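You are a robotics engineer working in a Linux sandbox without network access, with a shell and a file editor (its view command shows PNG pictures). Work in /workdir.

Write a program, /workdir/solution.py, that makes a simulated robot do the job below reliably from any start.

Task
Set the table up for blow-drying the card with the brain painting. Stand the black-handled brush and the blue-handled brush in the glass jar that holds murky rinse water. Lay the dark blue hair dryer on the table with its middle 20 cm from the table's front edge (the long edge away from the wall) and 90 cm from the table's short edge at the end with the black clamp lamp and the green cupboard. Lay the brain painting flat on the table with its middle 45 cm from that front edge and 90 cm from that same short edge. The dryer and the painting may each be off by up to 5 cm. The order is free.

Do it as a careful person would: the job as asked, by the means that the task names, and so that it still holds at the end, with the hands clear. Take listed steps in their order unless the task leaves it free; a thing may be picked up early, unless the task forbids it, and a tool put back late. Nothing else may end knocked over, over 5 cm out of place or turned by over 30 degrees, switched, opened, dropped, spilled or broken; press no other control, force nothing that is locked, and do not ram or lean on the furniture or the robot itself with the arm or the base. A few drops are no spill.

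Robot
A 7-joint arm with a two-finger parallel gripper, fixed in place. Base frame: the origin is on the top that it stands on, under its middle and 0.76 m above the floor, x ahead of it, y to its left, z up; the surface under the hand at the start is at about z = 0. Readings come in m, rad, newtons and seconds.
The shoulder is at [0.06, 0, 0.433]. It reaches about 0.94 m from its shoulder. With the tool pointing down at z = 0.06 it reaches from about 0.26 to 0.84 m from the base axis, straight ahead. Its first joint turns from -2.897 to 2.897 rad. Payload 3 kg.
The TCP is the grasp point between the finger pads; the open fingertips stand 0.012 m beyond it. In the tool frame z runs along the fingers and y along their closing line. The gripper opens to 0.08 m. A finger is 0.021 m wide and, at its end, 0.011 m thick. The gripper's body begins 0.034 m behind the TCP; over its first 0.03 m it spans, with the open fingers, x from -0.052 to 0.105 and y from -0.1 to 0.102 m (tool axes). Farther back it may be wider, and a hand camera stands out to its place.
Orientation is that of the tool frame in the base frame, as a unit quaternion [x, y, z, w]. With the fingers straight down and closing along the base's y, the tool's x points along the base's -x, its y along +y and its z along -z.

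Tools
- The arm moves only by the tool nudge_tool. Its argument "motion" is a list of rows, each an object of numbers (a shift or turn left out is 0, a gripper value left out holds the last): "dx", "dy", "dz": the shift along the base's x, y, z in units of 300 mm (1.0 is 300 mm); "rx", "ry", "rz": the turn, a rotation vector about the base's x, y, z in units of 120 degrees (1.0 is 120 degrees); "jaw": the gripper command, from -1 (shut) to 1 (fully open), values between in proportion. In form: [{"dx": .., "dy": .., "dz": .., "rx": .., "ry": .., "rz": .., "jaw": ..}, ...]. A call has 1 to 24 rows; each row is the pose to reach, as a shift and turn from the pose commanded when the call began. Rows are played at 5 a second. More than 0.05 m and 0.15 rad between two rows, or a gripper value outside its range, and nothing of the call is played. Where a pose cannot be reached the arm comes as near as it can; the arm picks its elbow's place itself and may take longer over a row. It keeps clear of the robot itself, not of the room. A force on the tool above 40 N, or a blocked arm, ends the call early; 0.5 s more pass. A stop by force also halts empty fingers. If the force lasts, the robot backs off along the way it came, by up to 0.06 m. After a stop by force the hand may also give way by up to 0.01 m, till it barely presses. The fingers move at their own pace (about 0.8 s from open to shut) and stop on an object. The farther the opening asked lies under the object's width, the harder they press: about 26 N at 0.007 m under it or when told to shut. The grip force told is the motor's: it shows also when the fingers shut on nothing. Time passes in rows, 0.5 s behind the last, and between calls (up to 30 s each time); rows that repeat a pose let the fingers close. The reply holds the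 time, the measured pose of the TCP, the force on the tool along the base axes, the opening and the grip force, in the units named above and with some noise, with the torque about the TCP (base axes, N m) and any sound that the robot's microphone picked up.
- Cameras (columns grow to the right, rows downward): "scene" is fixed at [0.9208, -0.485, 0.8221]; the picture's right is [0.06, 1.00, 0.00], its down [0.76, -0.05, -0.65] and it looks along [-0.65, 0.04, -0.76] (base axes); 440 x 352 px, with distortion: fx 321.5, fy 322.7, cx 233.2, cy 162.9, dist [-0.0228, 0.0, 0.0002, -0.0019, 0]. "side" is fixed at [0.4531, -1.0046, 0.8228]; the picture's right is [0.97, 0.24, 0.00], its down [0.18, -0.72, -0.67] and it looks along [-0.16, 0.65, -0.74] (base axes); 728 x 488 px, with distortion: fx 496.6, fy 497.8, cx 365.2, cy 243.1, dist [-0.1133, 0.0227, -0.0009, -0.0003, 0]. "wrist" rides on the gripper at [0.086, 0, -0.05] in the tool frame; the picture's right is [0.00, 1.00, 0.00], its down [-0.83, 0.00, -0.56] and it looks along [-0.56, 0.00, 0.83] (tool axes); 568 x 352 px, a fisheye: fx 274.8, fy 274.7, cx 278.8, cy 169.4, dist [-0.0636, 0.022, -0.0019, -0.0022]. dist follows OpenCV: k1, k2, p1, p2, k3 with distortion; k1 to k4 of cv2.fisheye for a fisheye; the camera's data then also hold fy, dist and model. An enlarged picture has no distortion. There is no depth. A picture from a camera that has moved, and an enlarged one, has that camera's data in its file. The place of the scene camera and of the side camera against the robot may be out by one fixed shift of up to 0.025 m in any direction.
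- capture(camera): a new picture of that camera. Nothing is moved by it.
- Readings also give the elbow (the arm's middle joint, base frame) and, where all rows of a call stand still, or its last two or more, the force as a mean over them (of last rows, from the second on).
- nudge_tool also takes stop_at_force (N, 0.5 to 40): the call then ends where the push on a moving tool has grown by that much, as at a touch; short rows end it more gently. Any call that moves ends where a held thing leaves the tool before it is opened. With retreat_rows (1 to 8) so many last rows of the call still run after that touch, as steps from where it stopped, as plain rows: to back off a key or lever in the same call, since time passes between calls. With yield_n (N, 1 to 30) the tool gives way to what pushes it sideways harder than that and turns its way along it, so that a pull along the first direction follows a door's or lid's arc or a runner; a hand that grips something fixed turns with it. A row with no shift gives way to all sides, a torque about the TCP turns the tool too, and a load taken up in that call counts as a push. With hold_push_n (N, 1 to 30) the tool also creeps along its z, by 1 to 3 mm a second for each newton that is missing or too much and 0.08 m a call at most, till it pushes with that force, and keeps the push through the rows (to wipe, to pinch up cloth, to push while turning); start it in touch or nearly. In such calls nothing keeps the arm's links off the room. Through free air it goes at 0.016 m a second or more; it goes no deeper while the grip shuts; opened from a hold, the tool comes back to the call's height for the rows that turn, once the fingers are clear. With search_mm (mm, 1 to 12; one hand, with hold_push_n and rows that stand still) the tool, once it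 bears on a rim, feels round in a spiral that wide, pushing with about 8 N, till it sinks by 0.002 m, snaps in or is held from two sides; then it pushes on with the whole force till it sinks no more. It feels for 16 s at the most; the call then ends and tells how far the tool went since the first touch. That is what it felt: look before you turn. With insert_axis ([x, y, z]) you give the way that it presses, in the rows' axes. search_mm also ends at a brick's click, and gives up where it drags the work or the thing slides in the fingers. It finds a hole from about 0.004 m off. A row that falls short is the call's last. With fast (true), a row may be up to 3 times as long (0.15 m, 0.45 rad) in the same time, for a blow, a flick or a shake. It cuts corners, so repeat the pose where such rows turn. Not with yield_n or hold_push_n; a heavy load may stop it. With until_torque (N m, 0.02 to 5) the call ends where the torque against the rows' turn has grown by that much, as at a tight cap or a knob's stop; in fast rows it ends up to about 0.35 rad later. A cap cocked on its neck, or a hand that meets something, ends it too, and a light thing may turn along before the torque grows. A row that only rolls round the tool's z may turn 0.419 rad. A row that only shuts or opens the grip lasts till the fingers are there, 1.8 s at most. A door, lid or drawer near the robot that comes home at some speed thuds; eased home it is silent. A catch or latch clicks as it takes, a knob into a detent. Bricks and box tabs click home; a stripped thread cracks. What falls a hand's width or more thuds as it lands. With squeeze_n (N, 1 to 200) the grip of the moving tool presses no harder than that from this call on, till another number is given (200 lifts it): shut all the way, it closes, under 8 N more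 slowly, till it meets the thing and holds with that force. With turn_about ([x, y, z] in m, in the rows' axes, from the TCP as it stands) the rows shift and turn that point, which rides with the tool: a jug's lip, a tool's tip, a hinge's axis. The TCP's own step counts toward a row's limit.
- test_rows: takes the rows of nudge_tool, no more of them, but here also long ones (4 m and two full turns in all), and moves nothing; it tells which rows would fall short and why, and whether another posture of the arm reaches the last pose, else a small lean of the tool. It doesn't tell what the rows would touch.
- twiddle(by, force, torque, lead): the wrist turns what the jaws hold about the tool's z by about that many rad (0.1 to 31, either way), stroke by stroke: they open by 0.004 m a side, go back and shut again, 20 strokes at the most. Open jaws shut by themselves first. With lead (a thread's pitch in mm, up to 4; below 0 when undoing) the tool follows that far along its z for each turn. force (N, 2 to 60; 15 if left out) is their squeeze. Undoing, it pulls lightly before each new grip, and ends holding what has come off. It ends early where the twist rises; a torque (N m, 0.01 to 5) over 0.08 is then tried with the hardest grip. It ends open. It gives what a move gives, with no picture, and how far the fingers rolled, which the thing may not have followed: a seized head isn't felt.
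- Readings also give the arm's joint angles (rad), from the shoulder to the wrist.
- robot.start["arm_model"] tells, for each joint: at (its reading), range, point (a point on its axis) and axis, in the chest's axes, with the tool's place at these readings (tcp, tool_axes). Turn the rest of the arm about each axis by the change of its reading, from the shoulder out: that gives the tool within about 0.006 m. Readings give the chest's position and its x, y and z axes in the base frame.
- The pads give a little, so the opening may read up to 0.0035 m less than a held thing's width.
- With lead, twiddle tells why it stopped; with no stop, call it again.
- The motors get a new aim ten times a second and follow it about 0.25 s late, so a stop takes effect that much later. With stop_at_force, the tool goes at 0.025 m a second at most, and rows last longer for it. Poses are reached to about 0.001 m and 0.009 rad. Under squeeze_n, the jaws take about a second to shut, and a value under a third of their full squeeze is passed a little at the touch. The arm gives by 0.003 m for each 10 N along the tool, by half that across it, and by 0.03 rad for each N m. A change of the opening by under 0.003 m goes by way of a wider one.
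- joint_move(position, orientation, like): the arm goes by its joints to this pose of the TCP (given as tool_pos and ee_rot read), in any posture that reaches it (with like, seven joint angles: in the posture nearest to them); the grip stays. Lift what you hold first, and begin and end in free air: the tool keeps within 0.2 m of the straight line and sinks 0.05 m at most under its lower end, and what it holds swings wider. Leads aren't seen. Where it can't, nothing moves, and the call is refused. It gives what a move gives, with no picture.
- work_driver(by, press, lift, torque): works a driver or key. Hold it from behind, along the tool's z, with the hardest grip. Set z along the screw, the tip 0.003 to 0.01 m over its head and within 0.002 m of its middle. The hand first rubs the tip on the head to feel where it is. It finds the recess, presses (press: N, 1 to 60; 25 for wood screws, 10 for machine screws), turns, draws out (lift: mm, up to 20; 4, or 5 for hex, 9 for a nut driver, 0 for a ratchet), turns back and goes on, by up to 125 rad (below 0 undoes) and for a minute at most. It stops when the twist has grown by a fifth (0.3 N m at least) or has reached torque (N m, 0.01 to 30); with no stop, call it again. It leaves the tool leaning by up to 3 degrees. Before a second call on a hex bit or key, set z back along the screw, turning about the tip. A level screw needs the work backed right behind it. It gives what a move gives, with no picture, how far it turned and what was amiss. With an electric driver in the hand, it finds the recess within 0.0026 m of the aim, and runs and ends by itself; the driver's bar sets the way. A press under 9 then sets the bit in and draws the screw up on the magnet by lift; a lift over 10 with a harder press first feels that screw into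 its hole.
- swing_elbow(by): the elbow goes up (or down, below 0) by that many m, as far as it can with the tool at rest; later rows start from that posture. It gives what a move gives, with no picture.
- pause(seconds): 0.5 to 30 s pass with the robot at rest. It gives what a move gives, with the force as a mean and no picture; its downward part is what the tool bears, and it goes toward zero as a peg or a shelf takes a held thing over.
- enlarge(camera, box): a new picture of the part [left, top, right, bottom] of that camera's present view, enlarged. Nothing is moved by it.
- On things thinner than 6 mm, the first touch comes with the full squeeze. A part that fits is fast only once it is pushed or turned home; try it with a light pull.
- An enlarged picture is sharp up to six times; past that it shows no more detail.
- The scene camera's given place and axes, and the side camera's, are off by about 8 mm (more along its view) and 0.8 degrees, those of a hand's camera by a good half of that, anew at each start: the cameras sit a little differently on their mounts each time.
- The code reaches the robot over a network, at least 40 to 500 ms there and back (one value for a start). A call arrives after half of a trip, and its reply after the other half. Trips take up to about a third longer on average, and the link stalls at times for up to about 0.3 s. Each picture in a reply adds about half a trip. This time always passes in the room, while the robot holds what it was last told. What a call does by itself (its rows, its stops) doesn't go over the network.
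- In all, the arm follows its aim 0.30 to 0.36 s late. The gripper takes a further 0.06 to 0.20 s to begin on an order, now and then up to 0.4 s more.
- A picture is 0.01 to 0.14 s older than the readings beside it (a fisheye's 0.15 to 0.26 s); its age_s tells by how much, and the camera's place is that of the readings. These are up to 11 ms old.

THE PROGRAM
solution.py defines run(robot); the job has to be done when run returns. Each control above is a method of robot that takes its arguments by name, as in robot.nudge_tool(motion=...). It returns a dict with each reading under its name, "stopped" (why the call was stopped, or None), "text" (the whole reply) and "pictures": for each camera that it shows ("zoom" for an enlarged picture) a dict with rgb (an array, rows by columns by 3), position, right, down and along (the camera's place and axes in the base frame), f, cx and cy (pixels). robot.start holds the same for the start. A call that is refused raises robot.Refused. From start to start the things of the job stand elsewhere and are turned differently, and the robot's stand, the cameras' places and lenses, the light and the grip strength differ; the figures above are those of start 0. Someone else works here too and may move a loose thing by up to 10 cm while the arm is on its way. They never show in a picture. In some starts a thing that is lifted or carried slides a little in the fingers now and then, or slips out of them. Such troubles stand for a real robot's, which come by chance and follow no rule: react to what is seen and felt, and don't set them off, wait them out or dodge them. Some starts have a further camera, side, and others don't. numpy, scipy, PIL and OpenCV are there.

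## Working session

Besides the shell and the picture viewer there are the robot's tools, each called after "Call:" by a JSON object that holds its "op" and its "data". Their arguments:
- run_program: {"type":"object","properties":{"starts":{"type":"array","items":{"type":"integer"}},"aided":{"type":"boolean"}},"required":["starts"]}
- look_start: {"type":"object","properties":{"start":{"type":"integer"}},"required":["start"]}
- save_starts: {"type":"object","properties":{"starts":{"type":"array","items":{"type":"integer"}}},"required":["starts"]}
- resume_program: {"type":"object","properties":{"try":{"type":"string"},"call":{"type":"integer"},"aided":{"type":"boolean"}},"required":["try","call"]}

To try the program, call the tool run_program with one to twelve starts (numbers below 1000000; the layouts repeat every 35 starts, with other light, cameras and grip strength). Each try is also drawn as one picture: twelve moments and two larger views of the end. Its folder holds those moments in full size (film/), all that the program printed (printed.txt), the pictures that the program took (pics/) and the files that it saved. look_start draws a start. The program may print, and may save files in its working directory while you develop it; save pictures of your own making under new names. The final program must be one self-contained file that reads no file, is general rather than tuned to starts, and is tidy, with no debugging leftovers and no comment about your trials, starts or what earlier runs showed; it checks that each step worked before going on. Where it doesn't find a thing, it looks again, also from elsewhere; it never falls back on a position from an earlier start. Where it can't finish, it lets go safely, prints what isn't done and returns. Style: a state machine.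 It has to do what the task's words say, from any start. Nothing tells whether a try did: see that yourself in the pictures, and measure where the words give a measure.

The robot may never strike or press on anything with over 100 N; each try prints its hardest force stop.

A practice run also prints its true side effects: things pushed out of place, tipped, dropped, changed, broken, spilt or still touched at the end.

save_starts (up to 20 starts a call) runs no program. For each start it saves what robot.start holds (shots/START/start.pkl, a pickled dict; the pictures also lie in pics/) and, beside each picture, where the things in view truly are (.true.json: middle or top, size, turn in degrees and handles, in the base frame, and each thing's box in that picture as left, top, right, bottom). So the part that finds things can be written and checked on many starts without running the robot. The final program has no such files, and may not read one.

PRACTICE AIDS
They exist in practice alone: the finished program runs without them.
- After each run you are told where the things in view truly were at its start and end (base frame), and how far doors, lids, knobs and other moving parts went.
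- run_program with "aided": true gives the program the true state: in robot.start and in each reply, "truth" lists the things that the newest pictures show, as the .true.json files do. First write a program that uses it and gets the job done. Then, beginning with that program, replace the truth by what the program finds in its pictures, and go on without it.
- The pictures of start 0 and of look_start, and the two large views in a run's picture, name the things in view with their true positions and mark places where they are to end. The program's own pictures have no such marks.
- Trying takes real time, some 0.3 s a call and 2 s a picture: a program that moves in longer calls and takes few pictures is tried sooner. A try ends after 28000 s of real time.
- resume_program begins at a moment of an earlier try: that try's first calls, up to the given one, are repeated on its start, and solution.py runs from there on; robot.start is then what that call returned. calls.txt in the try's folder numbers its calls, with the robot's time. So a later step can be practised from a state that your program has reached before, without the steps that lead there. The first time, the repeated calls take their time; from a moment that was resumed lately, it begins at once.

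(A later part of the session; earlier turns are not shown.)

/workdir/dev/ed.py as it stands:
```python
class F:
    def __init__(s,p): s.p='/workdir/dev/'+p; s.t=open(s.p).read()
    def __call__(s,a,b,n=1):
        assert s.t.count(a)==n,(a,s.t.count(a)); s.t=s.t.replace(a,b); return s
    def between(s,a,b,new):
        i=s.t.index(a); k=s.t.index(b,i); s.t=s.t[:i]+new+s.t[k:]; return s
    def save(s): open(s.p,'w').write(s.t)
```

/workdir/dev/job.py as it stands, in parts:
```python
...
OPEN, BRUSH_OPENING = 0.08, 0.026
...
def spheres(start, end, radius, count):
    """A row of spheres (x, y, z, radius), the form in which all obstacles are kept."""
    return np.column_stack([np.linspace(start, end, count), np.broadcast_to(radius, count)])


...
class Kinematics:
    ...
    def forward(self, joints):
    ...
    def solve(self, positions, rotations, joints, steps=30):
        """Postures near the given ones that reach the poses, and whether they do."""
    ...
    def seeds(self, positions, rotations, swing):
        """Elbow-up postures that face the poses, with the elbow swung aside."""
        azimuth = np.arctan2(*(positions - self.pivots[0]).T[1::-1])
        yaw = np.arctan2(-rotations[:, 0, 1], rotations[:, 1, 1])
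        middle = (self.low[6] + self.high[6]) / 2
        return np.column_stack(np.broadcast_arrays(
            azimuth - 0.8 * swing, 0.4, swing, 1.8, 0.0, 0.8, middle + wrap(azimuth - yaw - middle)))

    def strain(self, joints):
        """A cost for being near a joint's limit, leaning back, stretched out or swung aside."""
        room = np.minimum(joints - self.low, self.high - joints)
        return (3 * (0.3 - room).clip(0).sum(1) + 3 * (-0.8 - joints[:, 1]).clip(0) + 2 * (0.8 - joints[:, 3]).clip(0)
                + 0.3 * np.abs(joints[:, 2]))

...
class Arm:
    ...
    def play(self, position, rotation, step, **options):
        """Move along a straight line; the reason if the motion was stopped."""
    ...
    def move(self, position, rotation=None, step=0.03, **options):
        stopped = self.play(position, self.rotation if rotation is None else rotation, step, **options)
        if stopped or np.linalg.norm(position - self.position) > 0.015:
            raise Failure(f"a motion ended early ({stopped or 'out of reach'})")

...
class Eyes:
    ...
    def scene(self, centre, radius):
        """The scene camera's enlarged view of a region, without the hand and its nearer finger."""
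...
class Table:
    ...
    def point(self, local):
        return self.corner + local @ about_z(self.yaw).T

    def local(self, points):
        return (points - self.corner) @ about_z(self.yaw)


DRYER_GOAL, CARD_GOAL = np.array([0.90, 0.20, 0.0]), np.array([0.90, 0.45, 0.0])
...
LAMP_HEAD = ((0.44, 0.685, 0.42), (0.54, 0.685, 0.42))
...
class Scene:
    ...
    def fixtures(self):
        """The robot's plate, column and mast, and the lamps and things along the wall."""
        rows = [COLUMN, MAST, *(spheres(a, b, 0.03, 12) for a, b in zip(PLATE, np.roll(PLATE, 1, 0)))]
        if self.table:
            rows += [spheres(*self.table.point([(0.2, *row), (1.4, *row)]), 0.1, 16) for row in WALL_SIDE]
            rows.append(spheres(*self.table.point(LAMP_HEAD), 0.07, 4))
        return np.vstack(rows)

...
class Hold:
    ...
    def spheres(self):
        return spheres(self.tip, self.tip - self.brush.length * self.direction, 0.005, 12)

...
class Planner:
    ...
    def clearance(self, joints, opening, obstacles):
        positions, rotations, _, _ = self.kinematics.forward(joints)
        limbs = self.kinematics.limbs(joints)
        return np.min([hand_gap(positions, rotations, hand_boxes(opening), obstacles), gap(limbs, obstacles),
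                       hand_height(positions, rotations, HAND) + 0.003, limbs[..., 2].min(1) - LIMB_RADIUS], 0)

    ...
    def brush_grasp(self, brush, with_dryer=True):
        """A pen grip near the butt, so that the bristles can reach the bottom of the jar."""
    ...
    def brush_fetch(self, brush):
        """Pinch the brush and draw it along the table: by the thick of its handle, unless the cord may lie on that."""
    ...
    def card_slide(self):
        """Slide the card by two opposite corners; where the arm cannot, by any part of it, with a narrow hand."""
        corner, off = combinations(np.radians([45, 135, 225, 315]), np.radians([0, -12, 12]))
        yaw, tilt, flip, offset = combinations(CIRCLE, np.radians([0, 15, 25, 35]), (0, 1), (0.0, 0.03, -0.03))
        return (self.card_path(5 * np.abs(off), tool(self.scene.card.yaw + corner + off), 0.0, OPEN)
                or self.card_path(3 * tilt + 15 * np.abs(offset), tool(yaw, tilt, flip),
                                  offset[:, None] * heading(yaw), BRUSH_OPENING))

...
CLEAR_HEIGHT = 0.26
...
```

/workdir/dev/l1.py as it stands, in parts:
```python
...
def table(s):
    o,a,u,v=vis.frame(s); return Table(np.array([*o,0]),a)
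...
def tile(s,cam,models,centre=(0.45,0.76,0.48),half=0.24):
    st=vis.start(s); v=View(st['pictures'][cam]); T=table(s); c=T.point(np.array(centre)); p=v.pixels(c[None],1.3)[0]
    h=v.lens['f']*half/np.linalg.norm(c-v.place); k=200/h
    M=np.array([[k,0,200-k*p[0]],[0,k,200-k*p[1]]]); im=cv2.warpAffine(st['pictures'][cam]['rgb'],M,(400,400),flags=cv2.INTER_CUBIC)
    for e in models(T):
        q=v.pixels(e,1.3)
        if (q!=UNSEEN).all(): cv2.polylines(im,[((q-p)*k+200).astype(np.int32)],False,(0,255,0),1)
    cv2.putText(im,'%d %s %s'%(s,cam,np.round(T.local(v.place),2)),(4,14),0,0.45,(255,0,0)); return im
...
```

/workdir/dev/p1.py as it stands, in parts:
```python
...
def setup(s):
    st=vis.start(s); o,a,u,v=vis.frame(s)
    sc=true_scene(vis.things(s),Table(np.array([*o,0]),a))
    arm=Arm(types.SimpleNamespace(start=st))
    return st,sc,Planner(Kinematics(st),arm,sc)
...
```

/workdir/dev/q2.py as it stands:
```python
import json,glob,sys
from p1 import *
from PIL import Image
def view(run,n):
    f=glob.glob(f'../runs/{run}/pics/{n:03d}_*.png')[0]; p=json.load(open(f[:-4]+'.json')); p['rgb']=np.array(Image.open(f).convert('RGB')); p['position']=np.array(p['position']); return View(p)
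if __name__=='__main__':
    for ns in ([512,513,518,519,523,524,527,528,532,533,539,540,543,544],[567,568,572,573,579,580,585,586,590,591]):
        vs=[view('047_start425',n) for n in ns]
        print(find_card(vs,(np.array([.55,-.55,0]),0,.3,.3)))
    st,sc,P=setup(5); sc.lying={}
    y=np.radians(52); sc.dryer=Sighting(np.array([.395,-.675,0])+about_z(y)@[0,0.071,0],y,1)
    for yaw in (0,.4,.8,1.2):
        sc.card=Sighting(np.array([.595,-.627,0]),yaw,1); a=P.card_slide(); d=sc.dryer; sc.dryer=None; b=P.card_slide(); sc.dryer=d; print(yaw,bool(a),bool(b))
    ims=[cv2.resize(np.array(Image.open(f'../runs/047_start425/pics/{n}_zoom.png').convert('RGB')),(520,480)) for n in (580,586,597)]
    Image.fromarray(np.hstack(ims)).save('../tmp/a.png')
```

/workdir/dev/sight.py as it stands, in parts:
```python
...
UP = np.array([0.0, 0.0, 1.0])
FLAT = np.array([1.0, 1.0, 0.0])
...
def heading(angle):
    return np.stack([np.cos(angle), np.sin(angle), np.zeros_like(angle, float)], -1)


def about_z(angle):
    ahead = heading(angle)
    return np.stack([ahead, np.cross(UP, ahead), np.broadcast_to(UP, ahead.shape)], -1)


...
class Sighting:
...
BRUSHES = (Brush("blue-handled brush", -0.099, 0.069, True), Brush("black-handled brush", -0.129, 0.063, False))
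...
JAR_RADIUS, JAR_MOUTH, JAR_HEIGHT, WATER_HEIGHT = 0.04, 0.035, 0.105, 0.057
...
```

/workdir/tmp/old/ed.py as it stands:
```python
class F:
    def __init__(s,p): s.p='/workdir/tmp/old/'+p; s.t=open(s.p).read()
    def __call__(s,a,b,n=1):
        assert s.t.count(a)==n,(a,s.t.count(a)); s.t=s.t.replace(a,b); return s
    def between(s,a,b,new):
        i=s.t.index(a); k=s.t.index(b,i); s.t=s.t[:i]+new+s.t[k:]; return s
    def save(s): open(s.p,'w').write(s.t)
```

```bash
cd /workdir/dev && for f in ds.py b9.py b10.py b11.py c9.py; do echo "## $f"; cat $f | cut -c1-220; done; sed -n '80,120p' harness.py | cut -c1-200; ls ../runs/*/rec.pkl | sed 's/.*runs.//; s/.rec.pkl//' | tr '\n' ' '; ls ../tmp
```

```text
## ds.py
import glob,pickle,numpy as np
def surveys():
    out={}
    for f in sorted(glob.glob('/workdir/runs/00[89]_start*/survey.pkl')):
        s=int(f.split('start')[1].split('/')[0]); out[s]=f
    return out
def load(s):
    d=pickle.load(open(surveys()[s],'rb'))
    T={t['name']:t for t in d['start']['truth']}
    for sh in d['shots']: T.update({t['name']:t for t in sh['truth']})
    d['T']=T
    st=T['work table front strip']; a=np.radians(st['yaw'])
    R=np.array([[np.cos(a),-np.sin(a),0],[np.sin(a),np.cos(a),0],[0,0,1]])
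    d['yaw']=a; d['R']=R; d['o']=np.array(st['top'])-R@[0.8,0.125,0]
    return d
## b9.py
import sys,harness,pickle
from sight import *
from PIL import Image
names={'blue-handled brush':'round brush','black-handled brush':'flat brush'}
def parts(views,area,brush,pose):
    dark, blue, bright, hairy = (Chart(area, 0.004, 0.00125).paint(views, feature) for feature in (lacquer, navy, metal, hair))
    shaft = np.linspace(brush.butt + 0.008, FERRULE[0] - 0.003, 16); lettering = (shaft > -0.06) & (shaft < -0.01); arc = np.exp(1j * np.linspace(-1.1, 1.1, 9))
    poses=np.array([pose])
    handle = dark.ridge(poses, shaft)
    handle[:, lettering] = np.maximum(handle[:, lettering], bright.ridge(poses, shaft[lettering]))
    whole = dark.under(poses, shaft[~lettering], 0.0).mean(1)
    ferrule = bright.ridge(poses, np.linspace(FERRULE[0] + 0.002, FERRULE[1] - 0.002, 6))
    bristles = hairy.under(poses, np.linspace(FERRULE[1] + 0.004, brush.tip - 0.006, 2), 0.0).mean(1)
    beyond = np.min([np.ptp(dark.under(poses, brush.butt - reach * arc.real, reach * arc.imag), 1) for reach in (0.01, 0.018, 0.026)], 0)
    colour = brush.resembles(blue.under(poses, shaft[2:], 0.0).mean(1))
    print(' handle',handle.round(1)[0],'whole',whole.round(2),'ferrule',ferrule.round(1)[0],'bristles',bristles.round(2),'beyond',beyond.round(2),'colour',colour.round(2))
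    a=(np.array([*pose[:2],0])-0.03*heading(pose[2]),pose[2],0.14,0.025)
    rgb=np.stack([Chart(a,0.004,0.0004).paint(views,lambda c:c[...,k]).map for k in range(3)],-1)
    f=np.stack([Chart(a,0.004,0.0004).paint(views,ft).map for ft in (lacquer,metal,navy)],-1)*255
    return np.nan_to_num(np.hstack([rgb*1.5,f])).clip(0,255).astype('u1')
if __name__=='__main__':
  np.set_printoptions(linewidth=200,suppress=True); ims=[]
  for run,n,vs in harness.dataset(sys.argv[1],'find_brush'):
    b=BRUSHES[1]
    if n['args'][0]!=b.name or n['call']>int(sys.argv[2]): continue
    t=n['truth'][names[b.name]]; y=np.radians(t['yaw']); p=np.array(t['centre'])-(b.tip+b.butt)/2*heading(y)
    r=find_brush(vs,n['area'],b); near=find_brush(vs,(p,0.0,0.16,0.16),b)
    print(n['call'],len(vs),r,near)
    if len(vs)>2 or near: ims.append(parts(vs,n['area'],b,[*near.place[:2],near.yaw] if near else [*p[:2],y]))
    if r and np.linalg.norm(r.place-p)>0.03: ims.append(parts(vs,n['area'],b,[*r.place[:2],r.yaw]))
  Image.fromarray(np.vstack(ims)).save('/workdir/tmp/a.png')
## b10.py
import sys,harness,pickle,glob,sight
from sight import *
names={'blue-handled brush':'round brush','black-handled brush':'flat brush'}
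def comps(C,brush,poses):
    dark, blue, bright, hairy = C
    shaft = np.linspace(brush.butt + 0.008, FERRULE[0] - 0.003, 16); lettering = (shaft > -0.06) & (shaft < -0.01); arc = np.exp(1j * np.linspace(-1.1, 1.1, 9))
    handle = dark.ridge(poses, shaft); let=bright.ridge(poses, shaft[lettering])
    handle[:, lettering] = np.maximum(handle[:, lettering], let)
    return dict(handle=handle,let=let,whole=dark.under(poses, shaft[~lettering], 0.0).mean(1),
      ferrule=bright.ridge(poses, np.linspace(FERRULE[0] + 0.002, FERRULE[1] - 0.002, 6)),
      bristles=hairy.under(poses, np.linspace(FERRULE[1] + 0.004, brush.tip - 0.006, 2), 0.0).mean(1),
      beyond=np.min([np.ptp(dark.under(poses, brush.butt - reach * arc.real, reach * arc.imag), 1) for reach in (0.01, 0.018, 0.026)], 0),
      colour=brush.resembles(blue.under(poses, shaft[2:], 0.0).mean(1)))
def variant(c,brush,fer,pen):
    f=c['ferrule']
    f={'mean':f.mean(1),'halves':np.minimum(f[:,:3].mean(1),f[:,3:].mean(1)),'low4':np.sort(f,1)[:,:4].mean(1),'low3':np.sort(f,1)[:,:3].mean(1)}[fer]
    return c['colour']*c['whole']*c['handle'].mean(1).clip(0)**0.8*f.clip(0)**0.5*(0.5+0.5*c['bristles'])*(1-(0.2 if brush.blue else pen)*ramp(c['beyond'],0.25,0.6))
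V=[('mean',0.6),('halves',0.4),('halves',0.3),('low4',0.3)]
if __name__=='__main__':
  out=[]
  runs=sorted(p.split('/')[-2] for p in glob.glob('../runs/*/rec.pkl'))[::-1][:int(sys.argv[2])][int(sys.argv[1])::2]
  for r in runs:
   try:
    for run,n,vs in harness.dataset(r,'find_brush'):
      b=[x for x in BRUSHES if x.name==n['args'][0]][0]; t=n['truth'].get(names[b.name])
      if not t or len(vs)>=3 or n.get('held'): continue
      C=[Chart(n['area'], 0.004, 0.00125).paint(vs, f) for f in (lacquer, navy, metal, hair)]; dark=C[0]
      lines = (dark.map - smooth(dark.map, 5) > 0.2) & (dark.map > 0.6); seeds = dark.grid[::3, ::3, :2][lines[::3, ::3]]
      if not len(seeds): continue
      yaws=np.radians(np.arange(0,360,4)); P=np.column_stack([np.repeat(seeds, len(yaws), 0), np.tile(yaws, len(seeds))])
      s=np.concatenate([variant(comps(C,b,P[i:i+8000]),b,'mean',0.3) for i in range(0,len(P),8000)])
      mid=P[:,:2]+(b.tip+b.butt)/2*heading(P[:,2])[:,:2]; dist=np.linalg.norm(mid-t['centre'][:2],axis=1); dy=np.abs(wrap(P[:,2]-np.radians(t['yaw'])))
      row=[]
      for m in ((dist<0.015)&(dy<0.15),(dist>0.04)|(dy>0.5)):
          Q=P[m][np.argsort(-s[m])[:150]]
          row.append([best_fit(lambda p:variant(comps(C,b,p),b,*v),Q,(0.002,0.002,0.03))[1] if len(Q) else 0 for v in V])
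      out.append((run,n['call'],b.blue,t['centre'][2],row))
   except Exception as e: print(r,repr(e))
   pickle.dump(out,open(f'/workdir/tmp/b10_{sys.argv[1]}.pkl','wb'))
## b11.py
import pickle,numpy as np
from b10 import V
o=sum((pickle.load(open(f'/workdir/tmp/b10_{i}.pkl','rb')) for i in (0,1)),[])
np.set_printoptions(precision=2,suppress=True,linewidth=200); print(len(o),V)
for blue in (True,False):
    r=[x for x in o if x[2]==blue]; S=np.array([x[4] for x in r]); ly=np.array([x[3]<0.012 for x in r])
    print('blue',blue,len(r),ly.sum())
    print(' true pct 0,2,10,50\n',np.percentile(S[ly,0],[0,2,10,50],axis=0)); print(' false pct 50,90,98,100\n',np.percentile(S[:,1],[50,90,98,100],axis=0))
    for x,s,l in zip(r,S,ly):
        if (l and (s[0]-np.maximum(s[1],0.35)).min()<0.12) or s[1].max()>0.33: print('  ',x[0],x[1],'%.3f'%x[3],s[0],s[1])
## c9.py
import sys,pickle,harness
from job import *
import job as J
from PIL import Image
def replay(run,upto):
    """job state after the calls up to `upto`, at a CHOOSE"""
    R=harness.Replay(f'../runs/{run}/rec.pkl'); j=Job(R); st=State.FIND_TABLE
    while not(st is State.CHOOSE and R.i>=upto): st=j.step(st)
    return j,R
def draw(j,centre,half=0.25,extra=()):
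    ch=Chart((centre,0.0,half,half),0.004,0.001); views=j.last_close
    rgb=np.stack([Chart((centre,0.0,half,half),0.004,0.001).paint(views,lambda c:c[...,k]).map for k in range(3)],-1)
    im=np.nan_to_num(rgb*1.4).clip(0,255).astype('u1').copy()
    px=lambda p:tuple(int(v) for v in np.round((p[:2]-ch.grid[0,0,:2])/0.001))
    for p in j.scene.cord: cv2.circle(im,px(p),1,(255,0,0),-1)
    for b in j.scene.lying:
        s=j.scene.lying_spheres([b],0); cv2.line(im,px(s[0]),px(s[-1]),(0,255,0),1)
    return im[::-1]
fc=J.find_cord
def hooked(views,area): Job.last_close=views; return fc(views,area)
J.find_cord=hooked
if __name__=='__main__':
    ims=[]
    for a in sys.argv[1:]:
        run,n,x,y=a.split(','); j,R=replay(run,int(n)); ims.append(draw(j,np.array([float(x),float(y),0])))
        for b in j.scene.lying: print(a,b.name,gap(j.scene.lying_spheres([b],0),j.scene.cord),j.scene.lying[b])
    Image.fromarray(np.hstack(ims)).save('/workdir/tmp/a.png')
        Job.step=logged
        fh=G['find_held']
        def find_held(view,*args):
            job=jobs[0]; h=job.hold; a=job.arm
            rec.notes.append(dict(name='hold',call=len(rec.calls),truth=dict(rec.truth),hand=(a.position,a.rotation),hold=(h.brush.name,h.tip,h.direction),jar=job.scene.jar.place,views=[(rec.pics[id(v
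            fits.clear(); r=fh(view,*args); t=rec.truth.get(names[h.brush.name])
            rec.log('   find_held score %.2f'%max(fits),None if r is None else 'swing %.0f slide %.0f'%(np.degrees(r[0]),1000*(r[1]-h.ahead)),'true-believed',None if not t else np.round(((t['centre']-
            return r
        G['find_held']=find_held
        pr=print
        def both(*a,**k): pr(*a,**k); rec.log('PRINT',*a)
        G['print']=both
        try: inner(rec)
        except Exception:
            rec.log(traceback.format_exc()); raise
        finally:
            rec.log('END real %.0fs'%(time.time()-t0))
            if save: pickle.dump(dict(start=rec.start,calls=rec.calls,notes=rec.notes),open('rec.pkl','wb'))
    return run

def dataset(pattern,name):
    """yields (run, note, views)"""
    import glob,sight
    for f in sorted(glob.glob('/workdir/runs/'+pattern+'/rec.pkl')):
        d=pickle.load(open(f,'rb'))
        for n in d.get('notes',[]):
            if n['name']!=name: continue
            vs=[]
            for (i,k),place,axes,mask in n['views']:
                v=sight.View(decode(d['calls'][i]['rep'])['pictures'][k]); v.place,v.axes=place,axes
                if mask is not None: v.rgb[cv2.imdecode(mask,0)>0]=np.nan
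                vs.append(v)
            yield f.split('/')[-2],n,vs
010_start0 011_start0 011_start2 011_start5 011_start7 014_start23 014_start30 014_start31 014_start5 015_start37 015_start55 015_start65 016_start12 016_start13 016_start14 016_start15 016_start6 016_start8 016_start9 017_start16 017_start17 017_start18 017_start19 017_start21 017_start24 017_start26 017_start46 018_start27 018_start29 018_start32 018_start33 018_start34 018_start60 022_start80 032_start100 032_start101 032_start72 032_start90 032_start92 032_start93 038_start319 042_start388 042_start409 042_start411 043_start14 043_start201 043_start255 043_start406 044_start27 044_start399 045_start0 045_start2 045_start23 045_start31 045_start380 046_start101 046_start30 046_start65 048_start425 048_start426 051_start436 a.png
b.png
b10_0.pkl
b10_1.pkl
c.py
errs.pkl
f0.txt
g1a.txt
g1b.txt
h2.txt
job_v10.py
job_v10b.py
job_v10c.py
job_v11.py
job_v12.py
job_v13.py
job_v3.py
job_v4.py
job_v5.py
job_v7.py
job_v8.py
job_v9.py
job_v9b.py
joints.pkl
new.txt
o1
old
old.txt
p1_0.txt
p1_1.txt
p1_2.txt
p1_3.txt
p1_new.txt
p1_old.txt
p1a.txt
p1b.txt
s1.txt
s1a.txt
s1b.txt
sight_v1.py
sight_v10.py
sight_v11.py
sight_v12.py
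sight_v3.py
sight_v4.py
sight_v5.py
sight_v6.py
sight_v7.py
sight_v8.py
sight_v9.py
sol_v10.py
sol_v11.py
sol_v12.py
sol_v13.py
sol_v6.py
sol_v8.py
sol_v9.py
starts.npy
```

```bash
cd /workdir/dev && python3 - <<'EOF'
from ed import F
f=F('job.py')
f('LAMP_HEAD = ((0.44, 0.685, 0.42), (0.54, 0.685, 0.42))','LAMP_HEAD = ((0.43, 0.675, 0.42), (0.55, 0.675, 0.42))')
f('rows.append(spheres(*self.table.point(LAMP_HEAD), 0.07, 4))','rows.append(spheres(*self.table.point(LAMP_HEAD), 0.075, 5))')
f('''    def best_path(self, choices''','''    def free_end(self, goal):
        """How far the hand can go straight towards a goal before the arm comes close to a fixture."""
        arm, positions = self.arm, np.linspace(self.arm.position, goal, 9)
        joints, _ = self.kinematics.solve(positions, np.tile(arm.rotation, (9, 1, 1)), np.tile(arm.joints, (9, 1)))
        room = self.clearance(joints, arm.opening, self.scene.fixtures())
        return positions[np.cumprod(room > min(room[0] - 0.003, 0.005)).sum() - 1]

    def best_path(self, choices''')
f('''    def face(self, spot''','''    def rise(self, height):
        """Lift the hand to a height, or as near to it as the lamps allow."""
        if self.arm.position[2] < height:
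            self.arm.move(self.planner.free_end(self.arm.position * FLAT + height * UP), step=0.018)

    def face(self, spot''')
f('''            arm.move(arm.position * FLAT + (JAR_HEIGHT + hold.ahead + 0.06) * UP, step=0.02)
''','''            self.rise(JAR_HEIGHT + hold.ahead + 0.06)
''')
f('''                arm.move(arm.position * FLAT + max(arm.position[2], CLEAR_HEIGHT) * UP, step=0.015)
''','''                self.rise(CLEAR_HEIGHT)
''')
f('''                arm.play(arm.position - 0.08 * arm.rotation[:, 2], arm.rotation, 0.015)
                arm.play(arm.position * FLAT + CLEAR_HEIGHT * UP, arm.rotation, 0.02)
''','''                arm.play(self.planner.free_end(arm.position - 0.08 * arm.rotation[:, 2]), arm.rotation, 0.015)
                arm.play(self.planner.free_end(arm.position * FLAT + CLEAR_HEIGHT * UP), arm.rotation, 0.02)
''')
f.save()
EOF
cat > q18.py <<'EOF'
from q2 import *
np.set_printoptions(precision=3,suppress=True,linewidth=200)
st,sc,P=setup(27); K=P.kinematics
for j in ([-0.988, 0.48, 0.3, 2.271, -0.565, 0.565, -0.606],[-1.021, 0.302, 0.386, 2.281, -0.407, 0.714, -0.714]):
    j=np.array([j]); at,R,_,_=K.forward(j); P.arm.position,P.arm.rotation,P.arm.joints,P.arm.opening=at[0],R[0],j[0],0.026
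    print(at,P.clearance(j,0.026,sc.fixtures()),P.free_end(at[0]-0.08*R[0][:,2]),P.free_end(at[0]*FLAT+0.26*UP))
EOF
python3 q18.py; (python3 p1.py $(seq 0 17) > ../tmp/p1a.txt &  python3 p1.py $(seq 18 34) > ../tmp/p1b.txt; wait); cat ../tmp/p1a.txt ../tmp/p1b.txt | grep -o "card q3=[-0-9.]*" | sort | uniq -c; grep -h "NO\|LEFT\|BAD" ../tmp/p1a.txt ../tmp/p1b.txt; grep -h "FETCH" ../tmp/p1a.txt ../tmp/p1b.txt | cut -c1-150
```

```text
[[ 0.451 -0.317  0.144]] [0.011] [ 0.455 -0.315  0.164] [ 0.451 -0.317  0.173]
[[ 0.464 -0.312  0.222]] [-0.011] [ 0.477 -0.307  0.301] [ 0.464 -0.312  0.26 ]
     35 card q3=0.4
0 blue f1 t10 s0 e45 b132 l15 d18 r3; FETCH blac [ 0. -9.] t0 r0 x0; RISE blac f0 t10 s0 e45 b117 l15 d18 r3; dry h15 t-15 lean15 up5; card q3=0.4 4s
5 blac f1 t10 s0 e45 b121 l15 d18 r3; FETCH blue [-16.  -6.] t-20 r0 x-15; blue f1 t10 s0 e45 b121 l15 d18 r3; dry h15 t-124 lean11 up5; card q3=0.4 3
22 RISE blac f0 t10 s0 e45 b116 l15 d18 r3; FETCH blue [-6.  6.] t0 r0 x0; blue f1 t10 s0 e45 b131 l15 d18 r3; dry h0 t2 lean15 up5; card q3=0.4 4s
23 blac f0 t10 s0 e45 b121 l15 d18 r3; FETCH blue [2. 5.] t-10 r0 x0; RISE blue f1 t10 s0 e45 b148 l15 d35 r3; dry h-90 t81 lean34 up5; card q3=0.4 4s
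30 blac f1 t10 s0 e45 b137 l15 d18 r3; FETCH blue [-5.  7.] t0 r14 x0; blue f1 t10 s0 e45 b137 l15 d18 r3; dry h0 t-11 lean15 up5; card q3=0.4 4s
31 blac f1 t10 s0 e45 b110 l15 d18 r3; FETCH blue [-9.  2.] t0 r-10 x0; blue f0 t10 s0 e45 b95 l5 d18 r3; dry h-15 t58 lean15 up5; card q3=0.4 4s
```

```bash
cd /workdir/dev && cat > q19.py <<'EOF'
from q2 import *
import job,time
np.set_printoptions(precision=2,suppress=True,linewidth=200)
l=int(sys.argv[1]); st,sc,P=setup(l); T=sc.table
y=T.yaw+np.radians(97); sc.dryer=Sighting(T.point(DRYER_GOAL)+about_z(y)@[0,0.071,0],y,1); sc.lying={}
t=time.time(); print('card: W wide, n narrow, . none; rows y, cols x 0.55..0.95')
for yy in (0.6,0.565,0.52,0.47):
    row=''
    for x in np.arange(0.55,0.96,0.05):
        sc.card=Sighting(T.point([x,yy,0]),T.yaw,1); p=P.card_slide(); row+='.' if not p else 'W' if p.choice[0]==OPEN else 'n'
    print(yy,row)
sc.card=None; b=BRUSHES[1]; print('black brush middle: G grasp, f fetch; yaws 0,60,..300')
for yy in (0.55,0.48,0.4):
    row=''
    for x in (0.55,0.63,0.71,0.8):
        for a in np.radians(np.arange(0,360,60)):
            sc.lying={b:Sighting(T.point([x,yy,0])-(b.tip+b.butt)/2*heading(T.yaw+a),T.yaw+a,1)}
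            row+='G' if P.brush_grasp(b) else 'f' if P.brush_fetch(b) else '.'
        row+=' '
    print(yy,row)
print(time.time()-t)
EOF
(python3 q19.py 27 > ../tmp/o1.txt & python3 q19.py 16 > ../tmp/o2.txt; wait); paste ../tmp/o1.txt ../tmp/o2.txt
```

```text
card: W wide, n narrow, . none; rows y, cols x 0.55..0.95	card: W wide, n narrow, . none; rows y, cols x 0.55..0.95
0.6 ..nnnnWWn	0.6 ..nnWWWWW
0.565 nnnnnWWWW	0.565 .nnWWWWWW
0.52 WWWWWWWWW	0.52 .nWWWWWWW
0.47 WWWWWWWWW	0.47 .nnWWWWWW
black brush middle: G grasp, f fetch; yaws 0,60,..300	black brush middle: G grasp, f fetch; yaws 0,60,..300
0.55 .GGfff fGGGff fGGGff GGGGGf 	0.55 ...f.. ff.Gf. GGGGGG GGGGGG 
0.48 GGGGGG GGGGGG GGGGGG GGGGGG 	0.48 ...f.. f.GGG. GGGGGG GGGGGG 
0.4 GGGGGG GGGGGG GGGGGG GffGGG 	0.4 ..ff.. ffGGGf GGGGGG GffGGG 
35.69823503494263	56.91456699371338
```

```bash
cd /workdir/dev && cat > q20.py <<'EOF'
from q2 import *
import job,time
np.set_printoptions(precision=2,suppress=True,linewidth=200)
for l in (27,16):
    st,sc,P=setup(l); T=sc.table; K=P.kinematics
    y=T.yaw+np.radians(97); sc.dryer=Sighting(T.point(DRYER_GOAL)+about_z(y)@[0,0.071,0],y,1); sc.lying={}
    p=P.card_slide(); print(l,T.local(sc.card.place),p.choice,p.joints)
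    pos,rot=p.positions[:1],p.rotations[:1]
    for sw in (0,.7,1.2,1.6,2.0):
        j,ok=K.solve(pos,rot,K.seeds(pos,rot,sw)); print('  seed',sw,j,ok,P.clearance(j,OPEN,sc.fixtures()),K.strain(j))
EOF
python3 q20.py
```

```text
27 [0.77 0.56 0.  ] [0.03] [-1.02  0.58  0.37  2.1  -0.41  0.53 -0.87]
  seed 0 [[-0.62  0.54  0.    2.11 -0.    0.49 -1.15]] [ True] [-0.02] [0.]
  seed 0.7 [[-1.02  0.58  0.37  2.1  -0.41  0.53 -0.87]] [ True] [0.01] [0.11]
  seed 1.2 [[-1.18  0.64  0.54  2.08 -0.59  0.58 -0.75]] [ True] [0.03] [0.16]
  seed 1.6 [[-1.21  0.65  0.57  2.08 -0.62  0.59 -0.73]] [ True] [0.03] [0.17]
  seed 2.0 [[-1.29  0.68  0.64  2.07 -0.71  0.62 -0.68]] [ True] [0.04] [0.19]
16 [0.77 0.57 0.  ] [0.08] [ 0.8   0.32  0.4   2.59 -0.46  0.28  0.03]
  seed 0 [[ 1.29  0.28 -0.    2.61 -0.    0.25 -0.31]] [ True] [-0.] [0.]
  seed 0.7 [[ 0.8   0.32  0.4   2.59 -0.46  0.28  0.03]] [ True] [0.04] [0.12]
  seed 1.2 [[ 0.58  0.36  0.59  2.57 -0.67  0.33  0.17]] [ True] [0.05] [0.18]
  seed 1.6 [[-1.06 -0.39  2.49  2.57  0.74  0.35 -0.84]] [ True] [-0.03] [0.75]
  seed 2.0 [[-1.09 -0.38  2.52  2.57  0.71  0.34 -0.82]] [ True] [-0.03] [0.75]
```

```bash
cd /workdir; ls; ls dev; wc -l dev/sight.py dev/job.py solution.py; md5sum solution.py tmp/sol_v13.py; df -h /workdir | tail -1
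```

```text
dev
dump.py
pics
runs
shots
solution.py
start0
tmp
__pycache__
b1.py
b10.py
b11.py
b2.py
b9.py
base.py
build.py
c9.py
calls.py
chk.py
d9.py
ds.py
e1.py
e2.py
e3.py
ed.py
f1.py
g1.py
h1.py
h2.py
h3.py
h4.py
h5.py
harness.py
j1.py
j2.py
job.py
k1.py
kin.py
l1.py
l2.py
l3.py
l4.py
lg.sh
m9.py
mont.py
o1.py
p1.py
p2.py
p3.py
plan.py
q1.py
q10.py
q11.py
q12.py
q13.py
q14.py
q15.py
q16.py
q17.py
q18.py
q19.py
q2.py
q20.py
q3.py
q4.py
q5.py
q6.py
q7.py
q8.py
q9.py
r1.py
s1.py
sight.py
t1.py
t10.py
t2.py
t3.py
t4.py
t5.py
t6.py
t7.py
t8.py
t9.py
v1.py
v2.py
v3.py
v4.py
v5.py
vis.py
w1.py
w2.py
w3.py
x_drag.py
x_grasp.py
   501 dev/sight.py
  1100 dev/job.py
  1589 solution.py
  3190 total
9358e3227b09e3e23ec2325e99c1a779  solution.py
9358e3227b09e3e23ec2325e99c1a779  tmp/sol_v13.py
/dev/vda        252G  4.6G   77G   6% /
```

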